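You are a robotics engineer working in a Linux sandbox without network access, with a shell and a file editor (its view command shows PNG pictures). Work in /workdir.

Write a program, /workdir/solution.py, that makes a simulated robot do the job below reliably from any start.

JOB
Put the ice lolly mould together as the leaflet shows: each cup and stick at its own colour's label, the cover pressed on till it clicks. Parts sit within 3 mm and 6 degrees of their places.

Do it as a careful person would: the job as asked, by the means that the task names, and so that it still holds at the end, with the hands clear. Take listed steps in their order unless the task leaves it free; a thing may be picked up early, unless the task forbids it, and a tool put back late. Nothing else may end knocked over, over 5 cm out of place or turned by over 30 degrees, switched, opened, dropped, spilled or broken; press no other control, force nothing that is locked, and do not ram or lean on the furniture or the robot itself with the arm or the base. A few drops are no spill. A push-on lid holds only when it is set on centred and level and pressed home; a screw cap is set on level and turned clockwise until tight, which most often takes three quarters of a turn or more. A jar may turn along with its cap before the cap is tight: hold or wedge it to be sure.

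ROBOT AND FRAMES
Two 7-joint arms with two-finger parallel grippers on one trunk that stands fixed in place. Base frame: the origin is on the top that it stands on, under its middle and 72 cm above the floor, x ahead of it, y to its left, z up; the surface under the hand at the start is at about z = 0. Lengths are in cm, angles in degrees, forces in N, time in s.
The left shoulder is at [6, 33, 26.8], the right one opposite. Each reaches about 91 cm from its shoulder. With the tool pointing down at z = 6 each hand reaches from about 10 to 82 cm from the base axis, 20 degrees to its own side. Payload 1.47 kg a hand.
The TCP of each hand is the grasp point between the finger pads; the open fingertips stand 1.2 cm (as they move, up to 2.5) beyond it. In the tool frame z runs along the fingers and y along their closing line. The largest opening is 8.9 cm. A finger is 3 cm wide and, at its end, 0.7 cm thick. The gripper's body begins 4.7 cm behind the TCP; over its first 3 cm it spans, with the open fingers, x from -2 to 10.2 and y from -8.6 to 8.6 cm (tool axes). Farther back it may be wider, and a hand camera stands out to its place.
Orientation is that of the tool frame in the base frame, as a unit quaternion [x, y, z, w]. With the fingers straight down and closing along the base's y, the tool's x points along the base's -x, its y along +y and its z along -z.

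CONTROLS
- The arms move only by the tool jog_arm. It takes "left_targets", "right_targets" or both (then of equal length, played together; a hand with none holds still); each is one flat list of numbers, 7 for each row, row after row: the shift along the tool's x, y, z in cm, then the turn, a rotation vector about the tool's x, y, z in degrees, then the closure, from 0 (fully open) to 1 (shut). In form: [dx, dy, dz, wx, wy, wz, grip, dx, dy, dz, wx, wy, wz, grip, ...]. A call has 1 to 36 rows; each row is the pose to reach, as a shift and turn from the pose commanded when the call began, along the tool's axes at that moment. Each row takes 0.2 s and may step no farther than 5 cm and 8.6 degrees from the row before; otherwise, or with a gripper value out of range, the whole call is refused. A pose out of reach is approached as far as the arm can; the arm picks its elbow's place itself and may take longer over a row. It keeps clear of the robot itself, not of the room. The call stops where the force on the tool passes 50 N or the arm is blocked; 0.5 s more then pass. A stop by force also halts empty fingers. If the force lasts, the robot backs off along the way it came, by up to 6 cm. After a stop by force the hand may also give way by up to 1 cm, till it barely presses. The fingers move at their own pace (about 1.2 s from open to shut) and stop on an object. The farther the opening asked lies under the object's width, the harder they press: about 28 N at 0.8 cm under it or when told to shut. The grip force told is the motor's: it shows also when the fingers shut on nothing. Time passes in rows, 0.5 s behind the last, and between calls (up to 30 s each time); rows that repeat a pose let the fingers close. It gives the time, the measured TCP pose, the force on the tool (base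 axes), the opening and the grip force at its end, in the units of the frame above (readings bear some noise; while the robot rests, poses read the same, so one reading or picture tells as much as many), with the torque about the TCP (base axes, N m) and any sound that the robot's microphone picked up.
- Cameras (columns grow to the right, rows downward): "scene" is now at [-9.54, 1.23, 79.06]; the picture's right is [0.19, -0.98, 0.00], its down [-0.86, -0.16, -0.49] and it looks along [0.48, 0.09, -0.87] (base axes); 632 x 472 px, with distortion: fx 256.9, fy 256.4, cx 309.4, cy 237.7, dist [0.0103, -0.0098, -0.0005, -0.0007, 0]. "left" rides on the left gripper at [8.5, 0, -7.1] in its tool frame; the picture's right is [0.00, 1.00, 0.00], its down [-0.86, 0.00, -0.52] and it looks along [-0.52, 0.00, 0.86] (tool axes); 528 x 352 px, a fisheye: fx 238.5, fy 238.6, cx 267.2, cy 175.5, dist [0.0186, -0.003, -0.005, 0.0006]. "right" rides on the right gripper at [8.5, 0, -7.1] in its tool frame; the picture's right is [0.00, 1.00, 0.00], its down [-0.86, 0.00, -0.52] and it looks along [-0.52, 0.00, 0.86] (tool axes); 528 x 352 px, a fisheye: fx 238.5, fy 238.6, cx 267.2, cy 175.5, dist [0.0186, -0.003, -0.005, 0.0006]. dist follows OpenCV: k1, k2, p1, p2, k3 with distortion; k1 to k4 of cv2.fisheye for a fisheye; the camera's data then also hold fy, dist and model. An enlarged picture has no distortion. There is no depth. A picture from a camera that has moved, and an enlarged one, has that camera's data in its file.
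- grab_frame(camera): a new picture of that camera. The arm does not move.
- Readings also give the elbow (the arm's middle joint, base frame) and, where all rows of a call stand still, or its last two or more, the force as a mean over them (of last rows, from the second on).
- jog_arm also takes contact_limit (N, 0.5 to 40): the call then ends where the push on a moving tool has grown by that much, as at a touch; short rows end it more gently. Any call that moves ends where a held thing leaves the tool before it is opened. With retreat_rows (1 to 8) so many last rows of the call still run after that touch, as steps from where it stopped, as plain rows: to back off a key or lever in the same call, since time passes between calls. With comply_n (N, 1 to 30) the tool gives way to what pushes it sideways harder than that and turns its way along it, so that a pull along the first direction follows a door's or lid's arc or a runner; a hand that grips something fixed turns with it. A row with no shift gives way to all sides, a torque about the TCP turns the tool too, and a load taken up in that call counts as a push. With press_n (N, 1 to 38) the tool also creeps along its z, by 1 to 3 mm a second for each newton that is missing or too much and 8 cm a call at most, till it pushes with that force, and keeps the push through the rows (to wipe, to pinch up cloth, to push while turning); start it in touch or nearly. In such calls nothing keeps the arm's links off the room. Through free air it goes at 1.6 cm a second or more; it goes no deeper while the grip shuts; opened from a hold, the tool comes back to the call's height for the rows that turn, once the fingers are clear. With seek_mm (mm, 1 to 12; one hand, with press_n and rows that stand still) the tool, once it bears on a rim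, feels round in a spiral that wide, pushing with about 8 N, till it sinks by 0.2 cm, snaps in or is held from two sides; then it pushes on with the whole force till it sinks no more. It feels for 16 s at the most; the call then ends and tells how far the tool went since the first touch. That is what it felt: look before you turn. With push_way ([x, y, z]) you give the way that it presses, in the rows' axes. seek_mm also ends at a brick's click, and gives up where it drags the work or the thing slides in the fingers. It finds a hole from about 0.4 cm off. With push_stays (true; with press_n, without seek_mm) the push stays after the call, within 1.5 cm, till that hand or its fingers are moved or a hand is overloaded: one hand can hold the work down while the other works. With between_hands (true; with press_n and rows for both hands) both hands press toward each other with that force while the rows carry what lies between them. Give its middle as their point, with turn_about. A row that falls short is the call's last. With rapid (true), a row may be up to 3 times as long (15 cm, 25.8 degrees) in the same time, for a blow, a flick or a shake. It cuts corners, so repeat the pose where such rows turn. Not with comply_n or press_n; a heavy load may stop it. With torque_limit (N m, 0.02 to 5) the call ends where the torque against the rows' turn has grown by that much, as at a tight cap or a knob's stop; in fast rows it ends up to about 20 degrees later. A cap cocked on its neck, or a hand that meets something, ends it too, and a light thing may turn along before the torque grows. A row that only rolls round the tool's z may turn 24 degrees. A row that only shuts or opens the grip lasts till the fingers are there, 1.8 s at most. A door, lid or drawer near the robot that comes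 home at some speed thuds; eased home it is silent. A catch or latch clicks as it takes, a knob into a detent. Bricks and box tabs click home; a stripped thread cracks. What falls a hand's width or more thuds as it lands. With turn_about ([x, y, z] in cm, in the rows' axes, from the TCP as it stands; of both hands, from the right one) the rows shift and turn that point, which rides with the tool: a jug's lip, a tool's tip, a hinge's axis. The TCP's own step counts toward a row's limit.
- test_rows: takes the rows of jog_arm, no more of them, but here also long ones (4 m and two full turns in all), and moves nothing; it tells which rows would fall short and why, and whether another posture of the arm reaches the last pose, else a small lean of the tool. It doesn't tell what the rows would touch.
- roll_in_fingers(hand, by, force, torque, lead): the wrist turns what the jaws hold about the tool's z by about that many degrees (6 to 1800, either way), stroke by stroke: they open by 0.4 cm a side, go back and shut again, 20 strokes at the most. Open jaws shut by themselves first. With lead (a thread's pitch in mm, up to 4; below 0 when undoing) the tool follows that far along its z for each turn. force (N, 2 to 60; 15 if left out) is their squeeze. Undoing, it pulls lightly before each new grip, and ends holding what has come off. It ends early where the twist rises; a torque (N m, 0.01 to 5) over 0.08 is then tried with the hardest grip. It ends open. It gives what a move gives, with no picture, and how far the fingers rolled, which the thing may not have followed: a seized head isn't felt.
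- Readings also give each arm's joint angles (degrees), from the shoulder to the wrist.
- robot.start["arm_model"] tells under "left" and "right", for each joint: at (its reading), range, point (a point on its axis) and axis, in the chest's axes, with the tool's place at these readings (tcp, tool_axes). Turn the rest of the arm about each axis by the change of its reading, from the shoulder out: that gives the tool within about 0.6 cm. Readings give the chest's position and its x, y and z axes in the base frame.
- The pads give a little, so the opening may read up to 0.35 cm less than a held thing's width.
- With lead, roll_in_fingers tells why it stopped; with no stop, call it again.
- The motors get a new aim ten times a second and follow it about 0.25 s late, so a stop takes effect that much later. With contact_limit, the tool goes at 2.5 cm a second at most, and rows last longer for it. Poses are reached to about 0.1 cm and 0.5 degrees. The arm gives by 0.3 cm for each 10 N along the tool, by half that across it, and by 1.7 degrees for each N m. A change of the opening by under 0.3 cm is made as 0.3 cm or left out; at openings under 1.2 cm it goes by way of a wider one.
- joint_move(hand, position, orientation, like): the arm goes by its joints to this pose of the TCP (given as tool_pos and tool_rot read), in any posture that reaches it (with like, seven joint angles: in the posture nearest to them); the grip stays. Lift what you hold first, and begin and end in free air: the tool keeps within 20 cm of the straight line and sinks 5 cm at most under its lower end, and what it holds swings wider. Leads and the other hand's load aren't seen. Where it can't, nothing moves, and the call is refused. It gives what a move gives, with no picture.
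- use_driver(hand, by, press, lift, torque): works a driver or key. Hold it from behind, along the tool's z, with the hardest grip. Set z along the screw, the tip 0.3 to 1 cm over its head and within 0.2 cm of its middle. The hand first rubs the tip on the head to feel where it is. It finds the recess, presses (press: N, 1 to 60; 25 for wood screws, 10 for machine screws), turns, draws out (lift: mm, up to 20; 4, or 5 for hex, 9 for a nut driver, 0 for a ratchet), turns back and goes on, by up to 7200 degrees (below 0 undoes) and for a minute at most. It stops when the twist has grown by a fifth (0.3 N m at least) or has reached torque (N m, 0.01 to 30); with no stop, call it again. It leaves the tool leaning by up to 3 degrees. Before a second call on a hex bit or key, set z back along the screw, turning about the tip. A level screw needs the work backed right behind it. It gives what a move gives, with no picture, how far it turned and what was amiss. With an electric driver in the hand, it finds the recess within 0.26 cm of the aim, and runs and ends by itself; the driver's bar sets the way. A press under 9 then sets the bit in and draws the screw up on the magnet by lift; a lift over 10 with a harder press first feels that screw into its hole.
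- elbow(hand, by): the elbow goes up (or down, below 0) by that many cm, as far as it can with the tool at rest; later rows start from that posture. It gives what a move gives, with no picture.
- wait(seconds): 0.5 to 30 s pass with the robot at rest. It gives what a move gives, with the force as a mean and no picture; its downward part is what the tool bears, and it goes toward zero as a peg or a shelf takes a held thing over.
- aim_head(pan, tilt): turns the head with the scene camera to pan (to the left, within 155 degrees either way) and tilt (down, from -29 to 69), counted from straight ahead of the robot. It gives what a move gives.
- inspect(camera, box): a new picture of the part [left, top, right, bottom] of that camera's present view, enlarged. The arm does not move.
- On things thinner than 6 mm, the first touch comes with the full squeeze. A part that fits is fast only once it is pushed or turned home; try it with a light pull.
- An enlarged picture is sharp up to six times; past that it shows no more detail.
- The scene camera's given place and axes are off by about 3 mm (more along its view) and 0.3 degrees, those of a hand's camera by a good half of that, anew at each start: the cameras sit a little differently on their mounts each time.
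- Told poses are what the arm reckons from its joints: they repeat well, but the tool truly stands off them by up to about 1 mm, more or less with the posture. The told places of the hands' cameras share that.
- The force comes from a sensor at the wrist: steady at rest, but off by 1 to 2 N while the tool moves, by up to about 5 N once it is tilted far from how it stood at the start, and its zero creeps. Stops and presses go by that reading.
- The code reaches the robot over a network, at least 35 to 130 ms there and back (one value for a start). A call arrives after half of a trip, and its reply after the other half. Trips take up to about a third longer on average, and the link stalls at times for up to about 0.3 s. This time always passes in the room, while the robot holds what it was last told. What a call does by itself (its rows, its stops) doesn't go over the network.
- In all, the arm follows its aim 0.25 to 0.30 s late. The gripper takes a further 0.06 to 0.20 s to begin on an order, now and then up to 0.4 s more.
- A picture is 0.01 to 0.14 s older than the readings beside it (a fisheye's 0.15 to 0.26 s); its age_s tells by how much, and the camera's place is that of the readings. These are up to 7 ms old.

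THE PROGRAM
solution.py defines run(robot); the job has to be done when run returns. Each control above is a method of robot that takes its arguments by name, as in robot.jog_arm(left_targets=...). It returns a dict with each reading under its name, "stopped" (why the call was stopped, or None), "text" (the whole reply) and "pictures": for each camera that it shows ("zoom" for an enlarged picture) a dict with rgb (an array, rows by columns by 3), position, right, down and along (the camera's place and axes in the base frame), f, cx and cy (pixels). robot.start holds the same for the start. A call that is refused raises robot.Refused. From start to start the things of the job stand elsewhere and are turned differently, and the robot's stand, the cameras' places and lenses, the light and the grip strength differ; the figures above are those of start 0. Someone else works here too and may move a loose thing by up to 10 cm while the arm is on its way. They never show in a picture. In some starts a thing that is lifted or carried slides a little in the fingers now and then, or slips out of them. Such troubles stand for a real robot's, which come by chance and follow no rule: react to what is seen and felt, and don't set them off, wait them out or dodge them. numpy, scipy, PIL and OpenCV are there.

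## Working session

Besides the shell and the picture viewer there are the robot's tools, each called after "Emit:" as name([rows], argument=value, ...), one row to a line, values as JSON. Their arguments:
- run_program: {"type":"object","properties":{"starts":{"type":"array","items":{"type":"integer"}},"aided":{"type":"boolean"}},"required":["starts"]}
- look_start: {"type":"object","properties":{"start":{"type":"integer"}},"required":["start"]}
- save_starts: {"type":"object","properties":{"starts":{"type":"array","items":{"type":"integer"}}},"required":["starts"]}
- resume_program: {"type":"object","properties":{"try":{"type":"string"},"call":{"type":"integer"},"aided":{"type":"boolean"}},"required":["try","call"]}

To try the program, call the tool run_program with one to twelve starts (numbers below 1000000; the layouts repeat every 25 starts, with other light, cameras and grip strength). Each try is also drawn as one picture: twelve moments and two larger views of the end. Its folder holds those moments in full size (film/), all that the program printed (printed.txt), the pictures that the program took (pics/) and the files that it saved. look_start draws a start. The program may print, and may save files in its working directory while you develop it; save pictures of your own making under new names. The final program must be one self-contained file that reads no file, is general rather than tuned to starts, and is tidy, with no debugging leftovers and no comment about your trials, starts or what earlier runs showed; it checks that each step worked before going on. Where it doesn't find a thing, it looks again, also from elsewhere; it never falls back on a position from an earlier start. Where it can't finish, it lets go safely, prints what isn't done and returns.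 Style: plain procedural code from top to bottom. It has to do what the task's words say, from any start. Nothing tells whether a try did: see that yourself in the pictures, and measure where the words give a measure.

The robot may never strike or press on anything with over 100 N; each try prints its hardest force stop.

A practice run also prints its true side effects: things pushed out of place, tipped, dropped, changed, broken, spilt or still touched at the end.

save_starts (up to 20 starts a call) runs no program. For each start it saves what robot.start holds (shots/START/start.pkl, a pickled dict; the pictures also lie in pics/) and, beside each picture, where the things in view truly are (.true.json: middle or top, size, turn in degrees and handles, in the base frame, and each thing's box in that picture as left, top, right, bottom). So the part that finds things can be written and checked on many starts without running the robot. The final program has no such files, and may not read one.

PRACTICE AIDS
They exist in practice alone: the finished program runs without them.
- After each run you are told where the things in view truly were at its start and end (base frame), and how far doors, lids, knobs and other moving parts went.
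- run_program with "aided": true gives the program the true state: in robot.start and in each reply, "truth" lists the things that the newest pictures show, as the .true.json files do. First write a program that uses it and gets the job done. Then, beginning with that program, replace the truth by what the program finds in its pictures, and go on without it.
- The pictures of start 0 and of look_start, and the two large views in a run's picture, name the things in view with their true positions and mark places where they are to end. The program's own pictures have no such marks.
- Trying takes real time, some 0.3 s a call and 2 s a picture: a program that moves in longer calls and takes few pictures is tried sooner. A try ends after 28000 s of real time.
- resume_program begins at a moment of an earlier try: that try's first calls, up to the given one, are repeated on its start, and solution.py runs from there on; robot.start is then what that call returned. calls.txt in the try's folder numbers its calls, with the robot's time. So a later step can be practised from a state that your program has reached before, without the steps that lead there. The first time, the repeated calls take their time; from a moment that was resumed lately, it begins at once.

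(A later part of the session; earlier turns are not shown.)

Emit:
run_program(starts=[400,401,402,405,406,407,408,409,411,413,419,423], aided=true)

```text
start 400: the program ran to its end; ended at 469 s after 252 calls; force stops 0; side effects: none; picture: runs/030_start400/film.png
truly, at the start (base frame, cm): ice lolly rack middle [39.6, 9.4, 4.7], turned -15.0 degrees; orange lolly cup middle [30.8, 51.3, 3.8], turned 3.0 degrees; orange lolly stick middle [49.6, -16.6, 5.2], turned -85.0 degrees; green lolly cup middle [35.7, 40.4, 3.8], turned 168.0 degrees; green lolly stick middle [26.2, -8.1, 1.6], turned 28.0 degrees; purple lolly cup middle [26.6, 35.5, 3.8], turned 107.0 degrees; purple lolly stick middle [50.0, -21.6, 5.2], turned -85.0 degrees; yellow lolly cup middle [48.7, 35.9, 3.8], turned 180.0 degrees; yellow lolly stick middle [49.2, -11.6, 5.2], turned -85.0 degrees; lolly mould cover middle [16.4, 15.6, 1.0], turned 89.0 degrees; leaflet middle [64.3, 22.3, 13.3], turned -89.0 degrees; wooden drying stand middle [49.4, -14.1, 2.9], turned -85.0 degrees
truly, at the end (base frame, cm): ice lolly rack middle [39.9, 9.3, 4.7], turned -15.0 degrees; orange lolly cup middle [33.3, 10.9, 4.6], turned -15.0 degrees; orange lolly stick middle [33.3, 11.0, 8.4], turned -16.0 degrees; green lolly cup middle [37.7, 9.8, 4.6], turned 165.0 degrees; green lolly stick middle [37.7, 9.9, 8.4], turned 165.0 degrees; purple lolly cup middle [42.1, 8.7, 4.6], turned -15.0 degrees; purple lolly stick middle [42.1, 8.8, 8.4], turned -15.0 degrees; yellow lolly cup middle [46.6, 7.6, 4.6], turned 165.0 degrees; yellow lolly stick middle [46.6, 7.5, 8.4], turned -15.0 degrees; lolly mould cover middle [39.9, 9.3, 8.0], turned 165.0 degrees
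[174] Trying again: the green stick has slipped out of the fingers.
[252] mounted 9 pictures 64 real 787 sim 468.7

start 401: the program ran to its end; ended at 403 s after 231 calls; force stops 0; side effects: none; picture: runs/030_start401/film.png
truly, at the start (base frame, cm): ice lolly rack middle [38.1, 9.7, 4.7], turned 87.0 degrees; orange lolly cup middle [35.3, 41.9, 3.8], turned 11.0 degrees; orange lolly stick middle [37.5, -18.0, 5.2], turned -83.0 degrees; green lolly cup middle [43.5, 28.3, 3.8], turned 158.0 degrees; green lolly stick middle [36.2, -8.1, 5.2], turned -83.0 degrees; purple lolly cup middle [26.0, 26.4, 3.8], turned -37.0 degrees; purple lolly stick middle [50.5, -33.7, 1.6], turned 53.0 degrees; yellow lolly cup middle [39.4, 52.9, 3.8], turned -42.0 degrees; yellow lolly stick middle [36.8, -13.1, 5.2], turned -83.0 degrees; lolly mould cover middle [19.7, 9.5, 1.0], turned 110.0 degrees; wooden drying stand middle [37.2, -15.6, 2.9], turned -83.0 degrees; leaflet middle [62.2, 11.5, 13.3], turned -91.0 degrees
truly, at the end (base frame, cm): ice lolly rack middle [38.2, 9.4, 4.7], turned 87.0 degrees; orange lolly cup middle [37.8, 2.4, 4.6], turned -93.0 degrees; orange lolly stick middle [38.0, 2.5, 8.4], turned -93.0 degrees; green lolly cup middle [38.1, 7.0, 4.6], turned 87.0 degrees; green lolly stick middle [38.1, 7.0, 8.4], turned -93.0 degrees; purple lolly cup middle [38.4, 11.6, 4.6], turned -93.0 degrees; purple lolly stick middle [38.3, 11.6, 8.4], turned 87.0 degrees; yellow lolly cup middle [38.5, 16.2, 4.6], turned -93.0 degrees; yellow lolly stick middle [38.6, 16.2, 8.4], turned -93.0 degrees; lolly mould cover middle [38.2, 9.4, 8.0], turned 87.0 degrees
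[231] mounted 9 pictures 61 real 694 sim 402.8

start 402: the program ran to its end; ended at 485 s after 276 calls; force stops 0; side effects: none; picture: runs/030_start402/film.png
truly, at the start (base frame, cm): ice lolly rack middle [44.8, 11.4, 4.7], turned -85.0 degrees; orange lolly cup middle [16.3, 24.8, 3.8], turned -80.0 degrees; orange lolly stick middle [44.8, -23.2, 5.2], turned -104.0 degrees; green lolly cup middle [38.4, 28.6, 3.8], turned 98.0 degrees; green lolly stick middle [33.6, -9.3, 1.6], turned 100.0 degrees; purple lolly cup middle [24.3, 25.4, 3.8], turned 32.0 degrees; purple lolly stick middle [43.6, -28.1, 5.2], turned -104.0 degrees; yellow lolly cup middle [54.6, 34.5, 3.8], turned -114.0 degrees; yellow lolly stick middle [46.1, -18.4, 5.2], turned -104.0 degrees; lolly mould cover middle [19.8, 6.7, 1.0], turned -64.0 degrees; wooden drying stand middle [45.5, -20.8, 2.9], turned -104.0 degrees; leaflet middle [64.4, 5.5, 13.3], turned -90.0 degrees
truly, at the end (base frame, cm): ice lolly rack middle [44.8, 11.6, 4.7], turned -85.0 degrees; orange lolly cup middle [44.2, 18.4, 4.6], turned -85.0 degrees; orange lolly stick middle [44.2, 18.4, 8.4], turned -85.0 degrees; green lolly cup middle [44.7, 13.8, 4.6], turned 95.0 degrees; green lolly stick middle [44.6, 13.9, 8.4], turned 95.0 degrees; purple lolly cup middle [45.0, 9.3, 4.6], turned 95.0 degrees; purple lolly stick middle [44.9, 9.3, 8.4], turned -85.0 degrees; yellow lolly cup middle [45.4, 4.7, 4.6], turned 95.0 degrees; yellow lolly stick middle [45.5, 4.7, 8.4], turned -85.0 degrees; lolly mould cover middle [44.8, 11.6, 8.0], turned -85.0 degrees
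[22] Trying again: the yellow cup has slipped out of the fingers.
[276] mounted 9 pictures 65 real 791 sim 485.3

start 405: the program ran to its end; ended at 418 s after 244 calls; force stops 0; side effects: none; picture: runs/030_start405/film.png
truly, at the start (base frame, cm): ice lolly rack middle [36.0, 12.8, 4.7], turned -97.0 degrees; orange lolly cup middle [22.5, 40.1, 3.8], turned 54.0 degrees; orange lolly stick middle [39.5, -14.5, 5.2], turned -90.0 degrees; green lolly cup middle [47.9, 37.2, 3.8], turned -70.0 degrees; green lolly stick middle [39.5, -4.5, 5.2], turned -90.0 degrees; purple lolly cup middle [47.1, 28.5, 3.8], turned -71.0 degrees; purple lolly stick middle [34.3, -32.1, 1.6], turned 151.0 degrees; yellow lolly cup middle [31.2, 47.1, 3.8], turned 115.0 degrees; yellow lolly stick middle [39.5, -9.5, 5.2], turned -90.0 degrees; lolly mould cover middle [18.7, 16.4, 1.0], turned 97.0 degrees; wooden drying stand middle [39.5, -12.0, 2.9], turned -90.0 degrees; leaflet middle [64.0, 13.8, 13.3], turned -88.0 degrees
truly, at the end (base frame, cm): ice lolly rack middle [36.2, 12.8, 4.7], turned -98.0 degrees; orange lolly cup middle [37.2, 19.7, 4.6], turned 82.0 degrees; orange lolly stick middle [37.1, 19.5, 8.4], turned -98.0 degrees; green lolly cup middle [36.5, 15.0, 4.6], turned -98.0 degrees; green lolly stick middle [36.6, 15.1, 8.4], turned -97.0 degrees; purple lolly cup middle [35.8, 10.4, 4.6], turned -98.0 degrees; purple lolly stick middle [35.8, 10.4, 8.4], turned -97.0 degrees; yellow lolly cup middle [35.2, 5.9, 4.6], turned 82.0 degrees; yellow lolly stick middle [35.2, 5.9, 8.4], turned -98.0 degrees; lolly mould cover middle [36.2, 12.8, 8.0], turned 82.0 degrees
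[244] mounted 9 pictures 59 real 717 sim 418.2

start 406: the program ran to its end; ended at 413 s after 224 calls; force stops 0; side effects: none; picture: runs/030_start406/film.png
truly, at the start (base frame, cm): ice lolly rack middle [28.4, -8.1, 4.7], turned -137.0 degrees; orange lolly cup middle [42.8, 30.9, 3.8], turned -103.0 degrees; orange lolly stick middle [4.3, -13.7, 5.2], turned -139.0 degrees; green lolly cup middle [42.6, 7.3, 3.8], turned 42.0 degrees; green lolly stick middle [11.9, -7.2, 5.2], turned -139.0 degrees; purple lolly cup middle [36.3, 22.5, 3.8], turned -175.0 degrees; purple lolly stick middle [0.5, -17.0, 5.2], turned -139.0 degrees; yellow lolly cup middle [47.2, 19.7, 3.8], turned 41.0 degrees; yellow lolly stick middle [8.1, -10.5, 5.2], turned -139.0 degrees; lolly mould cover middle [14.8, 20.6, 1.0], turned 38.0 degrees; leaflet middle [45.7, -15.1, 13.3], turned -136.0 degrees
truly, at the end (base frame, cm): ice lolly rack middle [28.5, -8.2, 4.7], turned -137.0 degrees; orange lolly cup middle [33.5, -3.6, 4.6], turned -137.0 degrees; orange lolly stick middle [33.5, -3.5, 8.4], turned -137.0 degrees; green lolly cup middle [30.2, -6.6, 4.6], turned 43.0 degrees; green lolly stick middle [30.1, -6.6, 8.4], turned 43.0 degrees; purple lolly cup middle [26.8, -9.8, 4.6], turned -137.0 degrees; purple lolly stick middle [26.9, -9.8, 8.4], turned -137.0 degrees; yellow lolly cup middle [23.4, -12.9, 4.6], turned 43.0 degrees; yellow lolly stick middle [23.3, -12.9, 8.4], turned -137.0 degrees; lolly mould cover middle [28.5, -8.2, 8.0], turned 43.0 degrees
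[224] mounted 9 pictures 58 real 712 sim 412.7

start 407: the program ran to its end; ended at 466 s after 261 calls; force stops 0; side effects: none; picture: runs/030_start407/film.png
truly, at the start (base frame, cm): ice lolly rack middle [36.5, 16.3, 4.7], turned 89.0 degrees; orange lolly cup middle [42.1, 43.1, 3.8], turned -72.0 degrees; orange lolly stick middle [39.5, -13.0, 5.2], turned -59.0 degrees; green lolly cup middle [46.4, 27.6, 3.8], turned 163.0 degrees; green lolly stick middle [34.4, -4.5, 5.2], turned -59.0 degrees; purple lolly cup middle [32.9, 34.6, 3.8], turned -25.0 degrees; purple lolly stick middle [33.0, -29.9, 1.6], turned 68.0 degrees; yellow lolly cup middle [42.5, 51.5, 3.8], turned 133.0 degrees; yellow lolly stick middle [36.9, -8.7, 5.2], turned -59.0 degrees; lolly mould cover middle [17.8, 16.9, 1.0], turned 80.0 degrees; wooden drying stand middle [38.2, -10.9, 2.9], turned -59.0 degrees; leaflet middle [61.9, 18.6, 13.3], turned -90.0 degrees
truly, at the end (base frame, cm): ice lolly rack middle [36.8, 16.1, 4.7], turned 90.0 degrees; orange lolly cup middle [36.8, 9.2, 4.6], turned -91.0 degrees; orange lolly stick middle [36.7, 9.2, 8.4], turned -90.0 degrees; green lolly cup middle [36.8, 13.7, 4.6], turned 89.0 degrees; green lolly stick middle [36.8, 13.7, 8.4], turned -90.0 degrees; purple lolly cup middle [36.8, 18.4, 4.6], turned -91.0 degrees; purple lolly stick middle [36.8, 18.4, 8.4], turned -90.0 degrees; yellow lolly cup middle [36.8, 23.0, 4.6], turned 90.0 degrees; yellow lolly stick middle [36.9, 22.9, 8.4], turned -91.0 degrees; lolly mould cover middle [36.8, 16.1, 8.0], turned 90.0 degrees
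[104] Trying again: the cover has been moved.
[261] mounted 9 pictures 67 real 786 sim 465.8

start 408: the program ran to its end; ended at 511 s after 274 calls; force stops 0; side effects: none; picture: runs/030_start408/film.png
truly, at the start (base frame, cm): ice lolly rack middle [39.5, 17.0, 4.7], turned -90.0 degrees; orange lolly cup middle [27.2, 44.8, 3.8], turned 24.0 degrees; orange lolly stick middle [43.8, -16.7, 5.2], turned -84.0 degrees; green lolly cup middle [49.0, 28.9, 3.8], turned 141.0 degrees; green lolly stick middle [38.4, 1.4, 1.6], turned 0.0 degrees; purple lolly cup middle [37.9, 37.6, 3.8], turned -105.0 degrees; purple lolly stick middle [44.3, -21.7, 5.2], turned -84.0 degrees; yellow lolly cup middle [35.9, 47.7, 3.8], turned 79.0 degrees; yellow lolly stick middle [43.3, -11.8, 5.2], turned -84.0 degrees; lolly mould cover middle [21.5, 24.2, 1.0], turned 85.0 degrees; wooden drying stand middle [43.5, -14.2, 2.9], turned -84.0 degrees; leaflet middle [64.3, 17.7, 13.3], turned -88.0 degrees
truly, at the end (base frame, cm): ice lolly rack middle [39.7, 17.0, 4.7], turned -90.0 degrees; orange lolly cup middle [39.7, 23.9, 4.6], turned -90.0 degrees; orange lolly stick middle [39.6, 23.9, 8.4], turned -91.0 degrees; green lolly cup middle [39.7, 19.3, 4.6], turned 90.0 degrees; green lolly stick middle [39.7, 19.3, 8.4], turned -90.0 degrees; purple lolly cup middle [39.7, 14.7, 4.6], turned -90.0 degrees; purple lolly stick middle [39.7, 14.7, 8.4], turned -90.0 degrees; yellow lolly cup middle [39.6, 10.1, 4.6], turned 90.0 degrees; yellow lolly stick middle [39.7, 10.2, 8.4], turned -90.0 degrees; lolly mould cover middle [39.7, 17.0, 8.0], turned 90.0 degrees
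[193] Trying again: the green stick has to be gripped anew to pass it on.
[274] mounted 9 pictures 64 real 834 sim 511.4

start 409: the program ran to its end; ended at 461 s after 259 calls; force stops 0; side effects: none; picture: runs/030_start409/film.png
truly, at the start (base frame, cm): ice lolly rack middle [41.3, -3.4, 4.7], turned -88.0 degrees; orange lolly cup middle [23.7, 35.1, 3.8], turned 21.0 degrees; orange lolly stick middle [43.0, -35.8, 5.2], turned -76.0 degrees; green lolly cup middle [41.8, 16.9, 3.8], turned 77.0 degrees; green lolly stick middle [40.7, -26.1, 5.2], turned -76.0 degrees; purple lolly cup middle [27.3, 22.0, 3.8], turned -64.0 degrees; purple lolly stick middle [24.9, -36.3, 1.6], turned -111.0 degrees; yellow lolly cup middle [42.7, 30.3, 3.8], turned 169.0 degrees; yellow lolly stick middle [41.8, -31.0, 5.2], turned -76.0 degrees; lolly mould cover middle [21.8, 1.2, 1.0], turned -139.0 degrees; leaflet middle [62.5, -10.8, 13.3], turned -83.0 degrees; wooden drying stand middle [42.4, -33.4, 2.9], turned -76.0 degrees
truly, at the end (base frame, cm): ice lolly rack middle [41.5, -3.6, 4.7], turned -88.0 degrees; orange lolly cup middle [41.2, 3.3, 4.6], turned 92.0 degrees; orange lolly stick middle [41.2, 3.3, 8.4], turned -87.0 degrees; green lolly cup middle [41.4, -1.4, 4.6], turned 92.0 degrees; green lolly stick middle [41.4, -1.3, 8.4], turned -88.0 degrees; purple lolly cup middle [41.5, -6.0, 4.6], turned -88.0 degrees; purple lolly stick middle [41.6, -6.0, 8.4], turned -88.0 degrees; yellow lolly cup middle [41.7, -10.6, 4.6], turned 92.0 degrees; yellow lolly stick middle [41.6, -10.5, 8.4], turned 92.0 degrees; lolly mould cover middle [41.5, -3.6, 8.0], turned -88.0 degrees
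[106] Trying again: the cover has slipped out of the fingers.
[259] mounted 9 pictures 64 real 755 sim 460.9

start 411: the program ran to its end; ended at 438 s after 255 calls; force stops 0; side effects: none; picture: runs/030_start411/film.png
truly, at the start (base frame, cm): ice lolly rack middle [42.1, 14.8, 4.7], turned 123.0 degrees; orange lolly cup middle [25.8, 33.5, 3.8], turned 148.0 degrees; orange lolly stick middle [42.0, -13.2, 5.2], turned -107.0 degrees; green lolly cup middle [47.2, 38.4, 3.8], turned -77.0 degrees; green lolly stick middle [45.0, -3.7, 5.2], turned -107.0 degrees; purple lolly cup middle [36.7, 36.1, 3.8], turned -174.0 degrees; purple lolly stick middle [53.9, -28.8, 1.6], turned 50.0 degrees; yellow lolly cup middle [32.0, 61.1, 3.8], turned -71.0 degrees; yellow lolly stick middle [43.5, -8.4, 5.2], turned -107.0 degrees; lolly mould cover middle [23.8, 9.9, 1.0], turned -98.0 degrees; wooden drying stand middle [42.7, -10.8, 2.9], turned -107.0 degrees; leaflet middle [63.9, 17.0, 13.3], turned -90.0 degrees
truly, at the end (base frame, cm): ice lolly rack middle [42.3, 14.4, 4.7], turned 123.0 degrees; orange lolly cup middle [46.1, 8.5, 4.6], turned 123.0 degrees; orange lolly stick middle [46.0, 8.6, 8.4], turned -58.0 degrees; green lolly cup middle [43.6, 12.4, 4.6], turned -57.0 degrees; green lolly stick middle [43.5, 12.4, 8.4], turned -56.0 degrees; purple lolly cup middle [41.1, 16.2, 4.6], turned 123.0 degrees; purple lolly stick middle [41.1, 16.3, 8.4], turned 123.0 degrees; yellow lolly cup middle [38.6, 20.2, 4.6], turned -57.0 degrees; yellow lolly stick middle [38.6, 20.2, 8.4], turned -56.0 degrees; lolly mould cover middle [42.3, 14.4, 8.0], turned -57.0 degrees
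[43] Trying again: the yellow cup stopped 6.3 cm short of its place.
[255] mounted 9 pictures 64 real 756 sim 437.9

start 413: the program ran to its end; ended at 542 s after 305 calls; force stops 0; side effects: none; picture: runs/030_start413/film.png
truly, at the start (base frame, cm): ice lolly rack middle [40.1, -3.5, 4.7], turned -99.0 degrees; orange lolly cup middle [44.2, 34.8, 3.8], turned 49.0 degrees; orange lolly stick middle [32.4, -32.8, 5.2], turned -127.0 degrees; green lolly cup middle [37.6, 17.9, 3.8], turned -8.0 degrees; green lolly stick middle [38.4, -24.8, 5.2], turned -127.0 degrees; purple lolly cup middle [23.3, 19.9, 3.8], turned 143.0 degrees; purple lolly stick middle [32.9, -46.9, 1.6], turned -89.0 degrees; yellow lolly cup middle [62.0, 28.8, 3.8], turned 164.0 degrees; yellow lolly stick middle [35.4, -28.8, 5.2], turned -127.0 degrees; lolly mould cover middle [27.3, 2.8, 1.0], turned -87.0 degrees; leaflet middle [58.8, 2.2, 13.3], turned -92.0 degrees; wooden drying stand middle [33.9, -30.8, 2.9], turned -127.0 degrees
truly, at the end (base frame, cm): ice lolly rack middle [40.3, -3.5, 4.7], turned -99.0 degrees; orange lolly cup middle [41.3, 3.3, 4.6], turned 81.0 degrees; orange lolly stick middle [41.3, 3.4, 8.4], turned -100.0 degrees; green lolly cup middle [40.6, -1.3, 4.6], turned -99.0 degrees; green lolly stick middle [40.6, -1.2, 8.4], turned -99.0 degrees; purple lolly cup middle [39.9, -5.8, 4.6], turned 81.0 degrees; purple lolly stick middle [39.8, -5.8, 8.4], turned 81.0 degrees; yellow lolly cup middle [39.2, -10.3, 4.6], turned 81.0 degrees; yellow lolly stick middle [39.1, -10.4, 8.4], turned -98.0 degrees; lolly mould cover middle [40.3, -3.5, 8.0], turned -99.0 degrees
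[27] Trying again: the yellow cup has to be gripped anew to reach its place.
[50] Trying again: the yellow cup has slipped out of the fingers.
[305] mounted 9 pictures 71 real 852 sim 541.8

start 419: the program ran to its end; ended at 644 s after 363 calls; force stops 0; side effects: none; picture: runs/030_start419/film.png
truly, at the start (base frame, cm): ice lolly rack middle [39.2, -4.5, 4.7], turned 87.0 degrees; orange lolly cup middle [37.2, 25.6, 3.8], turned -107.0 degrees; orange lolly stick middle [31.7, -32.1, 1.6], turned 173.0 degrees; green lolly cup middle [44.8, 14.1, 3.8], turned 108.0 degrees; green lolly stick middle [41.9, -24.2, 5.2], turned -70.0 degrees; purple lolly cup middle [20.7, 11.1, 3.8], turned 92.0 degrees; purple lolly stick middle [45.5, -52.6, 1.6], turned -5.0 degrees; yellow lolly cup middle [30.6, 36.5, 3.8], turned -121.0 degrees; yellow lolly stick middle [43.6, -28.9, 5.2], turned -70.0 degrees; lolly mould cover middle [17.5, -9.2, 1.0], turned 78.0 degrees; leaflet middle [64.5, -1.4, 13.3], turned -90.0 degrees; wooden drying stand middle [44.4, -31.3, 2.9], turned -70.0 degrees
truly, at the end (base frame, cm): ice lolly rack middle [39.3, -4.8, 4.7], turned 87.0 degrees; orange lolly cup middle [39.0, -11.7, 4.6], turned -93.0 degrees; orange lolly stick middle [38.9, -11.8, 8.4], turned -93.0 degrees; green lolly cup middle [39.2, -7.2, 4.6], turned 87.0 degrees; green lolly stick middle [39.1, -7.2, 8.4], turned -93.0 degrees; purple lolly cup middle [39.5, -2.6, 4.6], turned 87.0 degrees; purple lolly stick middle [39.4, -2.5, 8.4], turned -93.0 degrees; yellow lolly cup middle [39.7, 2.0, 4.6], turned 87.0 degrees; yellow lolly stick middle [39.7, 2.0, 8.4], turned -93.0 degrees; lolly mould cover middle [39.3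, -4.8, 8.0], turned 87.0 degrees
[29] Trying again: the yellow cup has slipped out of the fingers.
[51] Trying again: the yellow cup has slipped out of the fingers.
[52] Trying again: the left arm was stopped on its way: stopped (left hand): the held thing left the tool; the commanded pose is now the measured one.
[76] Trying again: the yellow cup has slipped out of the fingers.
[178] Trying again: the orange cup has slipped out of the fingers.
[363] mounted 9 pictures 86 real 980 sim 644.2

start 423: the program ran to its end; ended at 435 s after 241 calls; force stops 0; side effects: none; picture: runs/030_start423/film.png
truly, at the start (base frame, cm): ice lolly rack middle [39.9, 17.9, 4.7], turned -92.0 degrees; orange lolly cup middle [27.4, 40.8, 3.8], turned -75.0 degrees; orange lolly stick middle [39.1, -11.9, 5.2], turned -82.0 degrees; green lolly cup middle [49.5, 24.8, 3.8], turned -21.0 degrees; green lolly stick middle [37.8, -2.0, 5.2], turned -82.0 degrees; purple lolly cup middle [24.7, 30.9, 3.8], turned 91.0 degrees; purple lolly stick middle [33.5, -28.5, 1.6], turned 38.0 degrees; yellow lolly cup middle [48.7, 46.6, 3.8], turned 12.0 degrees; yellow lolly stick middle [38.4, -7.0, 5.2], turned -82.0 degrees; lolly mould cover middle [19.8, 14.2, 1.0], turned -110.0 degrees; wooden drying stand middle [38.8, -9.4, 2.9], turned -82.0 degrees; leaflet middle [63.9, 17.0, 13.3], turned -90.0 degrees
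truly, at the end (base frame, cm): ice lolly rack middle [40.1, 18.0, 4.7], turned -92.0 degrees; orange lolly cup middle [40.3, 24.9, 4.6], turned -91.0 degrees; orange lolly stick middle [40.4, 25.0, 8.4], turned -91.0 degrees; green lolly cup middle [40.2, 20.4, 4.6], turned -92.0 degrees; green lolly stick middle [40.2, 20.3, 8.4], turned -92.0 degrees; purple lolly cup middle [40.1, 15.8, 4.6], turned 89.0 degrees; purple lolly stick middle [40.1, 15.7, 8.4], turned -92.0 degrees; yellow lolly cup middle [39.9, 11.1, 4.6], turned -91.0 degrees; yellow lolly stick middle [39.9, 11.1, 8.4], turned -92.0 degrees; lolly mould cover middle [40.1, 18.0, 8.0], turned -92.0 degrees
[241] mounted 9 pictures 59 real 742 sim 434.6
```

```bash
cd /workdir && ls && cat build.sh && wc -l src/* && diff -r src src_030 && echo same
```

```text
build.sh
pics
runs
shots
solution.py
src
src_015
src_016
src_023
src_024
src_026
src_028
src_029
src_030
start0
tmp
#!/bin/sh
# build.sh [dev-wrapper ...] : concatenates the sources into solution.py
cd /workdir
{ first=1; for f in src/p[0-9]*.py "$@"; do [ $first = 1 ] || echo; first=0; cat $f; done; } > solution.py
python -c "import ast;ast.parse(open('solution.py').read())" && wc -l solution.py
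  189 src/p1_shapes.py
  199 src/p2_vision.py
  199 src/p3_finding.py
  391 src/p4_arms.py
  282 src/p5_looking.py
  485 src/p6_task.py
 1745 total
same
```

```bash
cd /workdir && cat src/p1_shapes.py src/p2_vision.py
```

```text
"""Puts the ice lolly mould together: cups into the rack, cover on, sticks in.

Lengths are in cm and angles in degrees. A pose is a 4 x 4 matrix in the base frame.
"""
import contextlib
import itertools

import cv2
import numpy as np
from scipy.spatial import ConvexHull
from scipy.spatial.distance import cdist
from scipy.spatial.transform import Rotation

# ---------------------------------------------------------------- poses

UP = np.array([0.0, 0.0, 1.0])


def shift(x=0.0, y=0.0, z=0.0):
    pose = np.eye(4)
    pose[:3, 3] = x, y, z
    return pose


def turn(x=0.0, y=0.0, z=0.0):
    """The pose that turns by this rotation vector."""
    pose = np.eye(4)
    pose[:3, :3] = Rotation.from_rotvec([x, y, z], degrees=True).as_matrix()
    return pose


def inverse(pose):
    return np.linalg.inv(pose)


def carry(pose, points):
    return np.asarray(points, float) @ pose[:3, :3].T + pose[:3, 3]


def turn_of(pose):
    return Rotation.from_matrix(pose[:3, :3]).as_rotvec(degrees=True)


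def apart(a, b):
    """The distance and the angle between two poses."""
    step = inverse(a) @ b
    return np.linalg.norm(step[:3, 3]), np.linalg.norm(turn_of(step))


def unit(vectors):
    return vectors / (np.linalg.norm(vectors, axis=-1, keepdims=True) + 1e-12)


def heading(vector):
    return np.degrees(np.arctan2(vector[1], vector[0]))


def slope(vector):
    """The angle between a unit vector and the vertical."""
    return np.degrees(np.arccos(np.clip(vector[2], -1, 1)))


def on_table(x, y, yaw):
    return shift(x, y) @ turn(z=yaw)


# ---------------------------------------------------------------- shapes of the parts


def ring(half_x, half_y, radius, z, x=0.0, y=0.0):
    """The corners of a level rounded rectangle, anticlockwise."""
    corners = []
    for quarter, (sx, sy) in enumerate(((1, 1), (-1, 1), (-1, -1), (1, -1))):
        for angle in np.radians(90 * quarter + np.array([0, 30, 60, 90] if radius else [0])):
            corners.append([x + sx * (half_x - radius) + radius * np.cos(angle),
                            y + sy * (half_y - radius) + radius * np.sin(angle), z])
    return np.array(corners)


def solid(*rings):
    """A convex body, as its corners and its bounding planes."""
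    points = np.vstack(rings)
    return {'points': points, 'planes': np.unique(ConvexHull(points).equations.round(4), axis=0)}


def slab(half_x, half_y, radius, low, high, x=0.0, y=0.0, bevel=0.0):
    levels = ((low, bevel), (low + bevel, 0), (high - bevel, 0), (high, bevel))
    return solid(*[ring(half_x - b, half_y - b, max(radius - b, 0), z, x, y) for z, b in levels])


def corners_of(shape):
    return np.vstack([body['points'] for body in shape['solids']])


def middle_of(shape):
    return (corners_of(shape).min(0) + corners_of(shape).max(0)) / 2


def block(half_x, half_y, low, high, x=0.0, y=0.0):
    """A box that the arms keep clear of: its centre and its half sizes."""
    return shift(x, y, (low + high) / 2), np.array([half_x, half_y, (high - low) / 2])


COLOURS = ('yellow', 'purple', 'green', 'orange')
PARTS = [colour + ' cup' for colour in COLOURS] + ['cover'] + [colour + ' stick' for colour in COLOURS]
HOLES = (-6.9, -2.3, 2.3, 6.9)
PINS = (-10.4, 10.4)
RACK_TOP, STAND_TOP = 7.0, 5.8
COVER_FOOT, COVER_TOP = 1.45, 1.95
CUP_RIM, CUP_TOP = 6.2, 7.6
BLADE, GUARD_TOP, STICK_TOP = 5.2, 5.6, 9.2
LABEL_Y, LABEL_Z = 3.62, 6.15
TABLE_SIZE = (80.0, 120.0)

# solids: convex pieces; loops: rims in flat faces, anticlockwise as seen from outside; blocks: boxes to keep clear of.
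SHAPES = {
    'rack': {
        'solids': [slab(12.0, 3.6, 0.6, 6.5, RACK_TOP, bevel=0.05), slab(12.0, 4.8, 0.9, 0, 0.4, bevel=0.05)]
        + [slab(0.25, 3.4, 0, 0.4, 6.5, x=x) for x in (-11.55, 11.55)]
        + [slab(0.4, 0.4, 0.39, RACK_TOP - 0.2, 9.4, x=x, bevel=0.15) for x in PINS],
        'loops': [ring(11.97, 3.57, 0.6, RACK_TOP)] + [ring(1.43, 2.53, 0, RACK_TOP, x=x) for x in HOLES],
        'blocks': [block(12.0, 3.7, 5.4, RACK_TOP), block(12.0, 4.8, 0, 0.4)]
        + [block(0.4, 3.5, 0, RACK_TOP, x=x) for x in (-11.55, 11.55)]
        + [block(0.4, 0.4, RACK_TOP, 9.4, x=x) for x in PINS]},
    'cover': {
        'solids': [slab(11.7, 2.8, 0.6, COVER_FOOT, COVER_TOP, bevel=0.05)]
        + [slab(1.1, 2.4, 0.4, 0, COVER_FOOT, x=x) for x in PINS],
        'loops': [ring(11.65, 2.75, 0.55, COVER_TOP)] + [ring(0.38, 0.88, 0, COVER_TOP, x=x) for x in HOLES]
        + [ring(0.23, 0.73, 0, COVER_TOP - 0.15, x=x) for x in HOLES]
        + [ring(0.6, 0.6, 0.59, COVER_TOP, x=x) for x in PINS]
        + [ring(0.23, 0.73, 0, COVER_FOOT, x=x)[::-1] for x in HOLES]
        + [ring(*size, 0, x=x)[::-1] for x in PINS for size in ((1.1, 2.4, 0.4), (0.5, 0.5, 0.49))],
        'blocks': [block(11.7, 2.8, COVER_FOOT, COVER_TOP)] + [block(1.1, 2.4, 0, COVER_FOOT, x=x) for x in PINS]},
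    'cup': {
        'solids': [slab(1.66, 2.76, 0.3, CUP_RIM, CUP_TOP, bevel=0.05),
                   solid(ring(1.08, 2.08, 0.3, 0), ring(1.32, 2.4, 0.3, CUP_RIM))],
        'loops': [ring(1.1, 2.2, 0.3, CUP_TOP)],
        'blocks': [block(1.65, 2.75, CUP_RIM, CUP_TOP), block(1.25, 2.3, 0, CUP_RIM)]},
    'stick': {
        'solids': [slab(1.4, 2.4, 0.8, BLADE, GUARD_TOP, bevel=0.05),
                   solid(ring(0.5, 1.1, 0.4, GUARD_TOP), ring(0.5, 1.1, 0.4, STICK_TOP - 0.2),
                         ring(0.3, 0.9, 0.2, STICK_TOP)),
                   slab(0.15, 0.65, 0, 0.5, BLADE), solid(ring(0.15, 0.35, 0, 0), ring(0.15, 0.65, 0, 0.5))],
        'loops': [],
        'blocks': [block(1.4, 2.4, BLADE, GUARD_TOP), block(0.5, 1.1, GUARD_TOP, STICK_TOP),
                   block(0.15, 0.65, 0, BLADE)]},
    'stand': {
        'solids': [slab(10.45, 2.7, 0, 4.3, STAND_TOP)] + [slab(0.6, 4.0, 0, 0, 4.1, x=x) for x in (-9.95, 9.95)],
        'loops': [ring(0.22, 0.75, 0, STAND_TOP, x=x) for x in (-7.5, -2.5, 2.5, 7.5)],
        'blocks': [block(10.5, 2.8, 4.0, STAND_TOP)] + [block(0.6, 4.0, 0, 4.1, x=x) for x in (-9.95, 9.95)]},
    'leaflet': {
        'solids': [solid(ring(21.0, 0.05, 0, 0, y=-9.5), ring(21.0, 0.05, 0, 26.5, y=5.3))],
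        'loops': [],
        'blocks': [(shift(0, -2.1, 13.25) @ turn(x=-29.2) @ shift(y=2), np.array([21.0, 2.2, 15.4])),
                   block(21.0, 4.5, 0, 26.5, y=6.5), block(21.0, 6.0, 0, 10.0, y=3.0)]},
}
# What shows of the rack with its cover on, and of a stick in a slot.
COVERED_RACK = {
    'solids': SHAPES['rack']['solids'] + [solid(body['points'] + RACK_TOP * UP) for body in SHAPES['cover']['solids']],
    'loops': [loop + RACK_TOP * UP for loop in SHAPES['cover']['loops']] + SHAPES['rack']['loops'][:1]}
SLOTTED_STICK = {'solids': SHAPES['stick']['solids'][:2], 'loops': []}
LABEL = {'solids': [slab(1.8, 0.1, 0, LABEL_Z - 0.6, LABEL_Z + 0.6, y=y) for y in (-LABEL_Y, LABEL_Y)], 'loops': []}

# ---------------------------------------------------------------- shape of a hand

OPEN = 8.9


def tip_reach(opening):
    """How far the fingertips stand beyond the TCP; they swing on links 5.5 cm long."""
    return np.sqrt(5.5 ** 2 - ((opening - 1.8) / 2) ** 2) - 3.0


def finger_shape(opening):
    """Both fingers in the tool frame: the plates, then the ribs on their backs."""
    tip, upright = tip_reach(opening), turn(x=90)
    layers = ((1.59, 2.1, 0.4, 0.2, 0.69, 2.1), (1.51, 2.0, 0.4, 0.0, 0.2, 2.11), (0.8, 2.6, 0.6, 0.7, 1.45, 3.4))
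    return {'loops': [], 'solids': [
        solid(*[carry(upright, ring(hx, hz, radius, side * (opening / 2 + depth), y=tip - back))
                for depth in (inner, outer)])
        for hx, hz, radius, inner, outer, back in layers for side in (-1, 1)]}


def hand_shape(opening):
    """All of a hand that its own camera has to look past: the fingers, their links and the palm."""
    tip, gap = tip_reach(opening), opening / 2
    arms = [solid(ring(1.3, 1.2, 0, tip - 3.0, y=side * (gap + 1.3)), ring(1.3, 1.8, 0, tip - 6, y=side * (gap + 2.4)),
                  ring(1.3, 2.5, 0, -7, y=side * (gap / 2 + 3))) for side in (-1, 1)]
    return {'loops': [], 'solids': finger_shape(opening)['solids'] + arms + [solid(ring(2.3, 5, 0, -4.7), ring(3.7, 4, 0, -15))]}

# ---------------------------------------------------------------- pictures


def project(picture, points):
    """The pixels at which points of the base frame show."""
    offset = np.asarray(points, float) - picture['position']
    x, y, z = (offset @ picture[axis] for axis in ('right', 'down', 'along'))
    k = picture.get('dist')
    if picture.get('model') == 'fisheye':
        radius = np.hypot(x, y) + 1e-9
        angle = np.arctan2(radius, z)
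        scale = angle * np.polyval([k[3], k[2], k[1], k[0], 1], angle ** 2) / radius
        x, y = x * scale, y * scale
    else:
        x, y = x / np.maximum(z, 0.1), y / np.maximum(z, 0.1)
        if k is not None:
            r2 = np.minimum(x * x + y * y, 3.0)
            scale = np.polyval([k[4], k[1], k[0], 1], r2)
            x, y = (x * scale + 2 * k[2] * x * y + k[3] * (r2 + 2 * x * x),
                    y * scale + 2 * k[3] * x * y + k[2] * (r2 + 2 * y * y))
    return np.stack([picture['cx'] + picture['f'] * x, picture['cy'] + picture.get('fy', picture['f']) * y], -1) - 0.5


def in_frame(picture, pixels, margin=2):
    rows, columns = picture['rgb'].shape[:2]
    inside = ((pixels >= margin) & (pixels <= [columns - 1 - margin, rows - 1 - margin])).all(-1)
    if picture.get('model') == 'fisheye':
        inside &= np.linalg.norm(pixels - [picture['cx'], picture['cy']], axis=-1) < 0.48 * columns - margin
    return inside


def read(image, pixels):
    """The image's values at a two-dimensional array of pixels."""
    pixels = np.clip(pixels, -1e4, 1e4).astype(np.float32)
    return cv2.remap(image, pixels[..., 0], pixels[..., 1], cv2.INTER_LINEAR)


def ramp(values, zero, one):
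    return np.clip((values - zero) / (one - zero), 0, 1)


def white_balance(picture):
    """The gains that undo a camera's colour cast: the brightest things in its view are a warm white."""
    rgb = cv2.blur(picture['rgb'].astype(np.float32), (5, 5)).reshape(-1, 3)
    rgb = rgb[(rgb.min(1) > 5) & (rgb.max(1) < 240)]
    gains = [1.06, 1.0, 0.93] / np.median(rgb[rgb[:, 1] >= np.percentile(rgb[:, 1], 88)], 0)
    return gains * 115 / np.median(rgb * gains)


def balanced(picture, gains):
    return dict(picture, rgb=cv2.transform(picture['rgb'], np.diag(gains)).astype(np.float32))


def tint(picture, name):
    """A map of how well each pixel matches a colour; it is kept with the picture."""
    if name not in picture:
        rgb = cv2.GaussianBlur(picture['rgb'], (0, 0), 0.8)
        hue, saturation, value = cv2.split(cv2.cvtColor(rgb + 3, cv2.COLOR_RGB2HSV))
        red, green, blue = cv2.split(np.log(rgb + 8))
        if name in HUES:
            (first, low, high, last), (pale, rich) = HUES[name]
            picture[name] = (ramp(hue, first, low) * ramp(hue, last, high)
                             * ramp(saturation, pale, rich) * ramp(value, 10, 22))
        else:
            picture[name] = {'dark': ramp(value, 90, 40), 'pale': ramp(saturation, 0.2, 0.1) * ramp(value, 55, 85),
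                             'red': red - green,
                             'grey': 2 * (green - red) + 0.5 * blue, 'wood': ramp(green - blue, 0.3, 0.5)}[name]
    return picture[name]


# For each colour: the hues at which its match begins, is full, falls off and ends; and likewise its saturation.
HUES = {'yellow': ((32, 39, 55, 64), (0.35, 0.6)), 'purple': ((235, 255, 314, 337), (0.15, 0.35)),
        'green': ((60, 75, 125, 145), (0.2, 0.4)), 'orange': ((8, 15, 28, 35), (0.53, 0.77))}
# What is left of each colour where glare makes it pale, as weights of red, green and blue.
CASTS = {'yellow': (0, 1, -1), 'purple': (0, -1, 1), 'green': (-0.5, 1, -0.5), 'orange': (1, -1, 0)}

# ---------------------------------------------------------------- fitting a shape to its edges


def free_lengths(eye, rays, things):
    """How far each line of sight goes till it meets one of the (shape, pose) things."""
    lengths = np.full(len(rays), np.inf)
    for shape, pose in things:
        origin, turned = carry(inverse(pose), eye), rays @ pose[:3, :3]
        for body in shape['solids']:
            normals, offsets = body['planes'][:, :3], body['planes'][:, 3]
            rate = turned @ normals.T + 1e-12
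            meet = -(normals @ origin + offsets) / rate
            enter, leave = np.where(rate < 0, meet, 0).max(1), np.where(rate > 0, meet, np.inf).min(1)
            lengths = np.minimum(lengths, np.where(enter < leave, enter, np.inf))
    return lengths


def screened(eye, points, things, short=0.35):
    """Which lines of sight meet one of the things at least `short` before their points."""
    return free_lengths(eye, unit(points - eye), things) < np.linalg.norm(points - eye, axis=1) - short


def edge_points(picture, shape, pose, others):
    """Points on the shape's visible edges in its own frame, their outward directions, and which are on its outline."""
    eye = carry(inverse(pose), picture['position'])
    lines = [(loop, False) for loop in shape['loops'] if np.linalg.det(loop[:3] - eye) < 0]
    for body in shape['solids']:
        rays = body['points'] - eye
        toward = unit(rays).mean(0)
        flat = rays @ np.linalg.svd(toward[None])[2][1:].T / (rays @ toward)[:, None]
        lines.append((body['points'][cv2.convexHull(flat.astype(np.float32), returnPoints=False).ravel()], True))
    points, outward, is_rim = [], [], []
    for line, rim in lines:
        steps = np.roll(line, -1, 0) - line
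        pixels = project(picture, carry(pose, line))
        lengths = np.minimum(np.linalg.norm(np.roll(pixels, -1, 0) - pixels, axis=1), 600) + 1e-6
        marks = np.arange(2, lengths.sum(), np.clip(lengths.sum() / 40, 2.5, 7))
        index = np.searchsorted(np.cumsum(lengths), marks)
        share = 1 - (np.cumsum(lengths)[index] - marks) / lengths[index]
        on_line = line[index] + share[:, None] * steps[index]
        across = unit(np.cross(steps[index], on_line - eye))
        points.append(on_line)
        outward.append(across * np.sign((across * (on_line - line.mean(0))).sum(1, keepdims=True)))
        is_rim.append(np.full(len(marks), rim))
    points, outward, is_rim = np.vstack(points), np.vstack(outward), np.concatenate(is_rim)
    world, beside = carry(pose, points), carry(pose, points + 0.08 * outward)
    keep = in_frame(picture, project(picture, world), 4)
    keep &= ~np.where(is_rim, screened(picture['position'], beside, [(shape, pose)], -1e3),
                      screened(picture['position'], world, [(shape, pose)], 0.5))
    for side in (-0.12, 0.12):
        keep &= ~screened(picture['position'], carry(pose, points + side * outward), others)
    return points[keep], outward[keep], is_rim[keep]


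def edge_offsets(picture, pixels, normals, window, colour, is_rim):
    """How far along its normal the likeliest edge lies from each pixel, and how clear it is.

    On the outline, the colour has to fade outward.
    """
    steps = np.arange(-int(2.5 * window) - 4, int(2.5 * window) + 5)
    sideways = normals[:, ::-1] * [1.5, -1.5]
    lanes = [pixels[:, None] + k * sideways[:, None] + steps[:, None] * normals[:, None] for k in (-1, 0, 1)]
    blur = max(0.8, window / 6)
    profile = cv2.GaussianBlur(sum(read(picture['rgb'], lane) for lane in lanes) / 3, (2 * int(3 * blur) + 1, 1), blur)
    strength = np.linalg.norm(np.gradient(profile, axis=1), axis=2) * blur
    clear = strength / (strength + 5)
    if colour:
        match, gap = sum(read(tint(picture, colour), lane) for lane in lanes) / 3, int(2.5 + blur)
        cast = profile @ CASTS.get(colour, (0, 0, 0))
        fades = [np.roll(values, gap, 1) - np.roll(values, -gap, 1) for values in (match, cast)]
        clear[is_rim] *= np.maximum(ramp(fades[0], 0.05, 0.5), 0.8 * ramp(fades[1], 3, 12))[is_rim]
    clear *= (strength >= np.roll(strength, 1, 1)) & (strength > np.roll(strength, -1, 1))
    best = 3 + np.argmax((clear * np.exp(-0.5 * (steps / window) ** 2))[:, 3:-3], 1)
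    rows = np.arange(len(pixels))
    before, peak, after = (strength[rows, best + k] for k in (-1, 0, 1))
    fraction = np.clip(0.5 * (after - before) / (2 * peak - before - after + 1e-6), -0.5, 0.5)
    return steps[best] + fraction, clear[rows, best]


def fit(picture, pieces, pose, frame, spread, others=(), reach=0.6):
    """Moves a body onto its edges in the picture. Each of its pieces is a shape, a shift within it and a colour.

    It may shift along and turn about the axes of `frame` by about the six values of `spread`, and the edges
    are sought `reach` far. Gives the new pose and the share of its visible edges that were found; those of a
    piece do not count where they enclose another part's colour.
    """
    scale = picture['f'] / np.linalg.norm(pose[:3, 3] - picture['position'])
    stiffness = np.diag(1 / np.square(spread))
    change, moved = np.zeros(6), pose
    for window in np.geomspace(max(reach * scale, 3), 1.6, 6):
        placed = [(shape, moved @ place) for shape, place, _ in pieces]
        edges = [edge_points(picture, *placed[k], [*others, *placed[:k], *placed[k + 1:]]) for k in range(len(pieces))]
        points, outward, is_rim = map(np.concatenate, zip(*edges))
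        if len(points) < 15:
            return pose, 0.0
        owners = np.repeat(np.arange(len(pieces)), [len(own) for own, _, _ in edges])
        points += np.array([place[:3, 3] for _, place, _ in pieces])[owners]
        colours = [(owners == k, pieces[k][2]) for k in np.unique(owners)]
        for _ in range(3):
            world = carry(moved, points)
            pixels = project(picture, world)
            rates = np.stack([project(picture, world + 0.01 * axis) - pixels for axis in np.eye(3)], 2) / 0.01
            normals = unit(np.einsum('nij,nj->ni', rates, outward @ moved[:3, :3].T))
            offsets, clear = np.hstack([edge_offsets(picture, pixels[own], normals[own], window, colour, is_rim[own])
                                        for own, colour in colours])
            pull = np.einsum('ni,nij->nj', normals, rates)
            lever = world - carry(frame, change[:3])
            rows = np.hstack([pull @ frame[:3, :3], np.radians(np.cross(lever, pull)) @ frame[:3, :3]])
            step = np.zeros(6)
            for _ in range(3):
                weights = clear / (1 + ((offsets - rows @ step) / (0.6 * window)) ** 2) * 40 / window / len(points)
                step = np.linalg.solve(rows.T * weights @ rows + stiffness,
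                                       rows.T * weights @ offsets - stiffness @ change)
            change += step
            moved = frame @ shift(*change[:3]) @ turn(*change[3:]) @ inverse(frame) @ pose
    found = (np.abs(offsets - rows @ step) < 1.0 + 0.025 * scale) & (clear > 0.3)
    within = project(picture, carry(moved, points - 0.15 * outward))
    for own, colour in colours:
        if colour in HUES:
            matches = {name: read(tint(picture, name), within[None, own]).mean() for name in HUES}
            found[own] &= max(matches.values()) < matches[colour] + 0.15
    return moved, float(found.mean())
```

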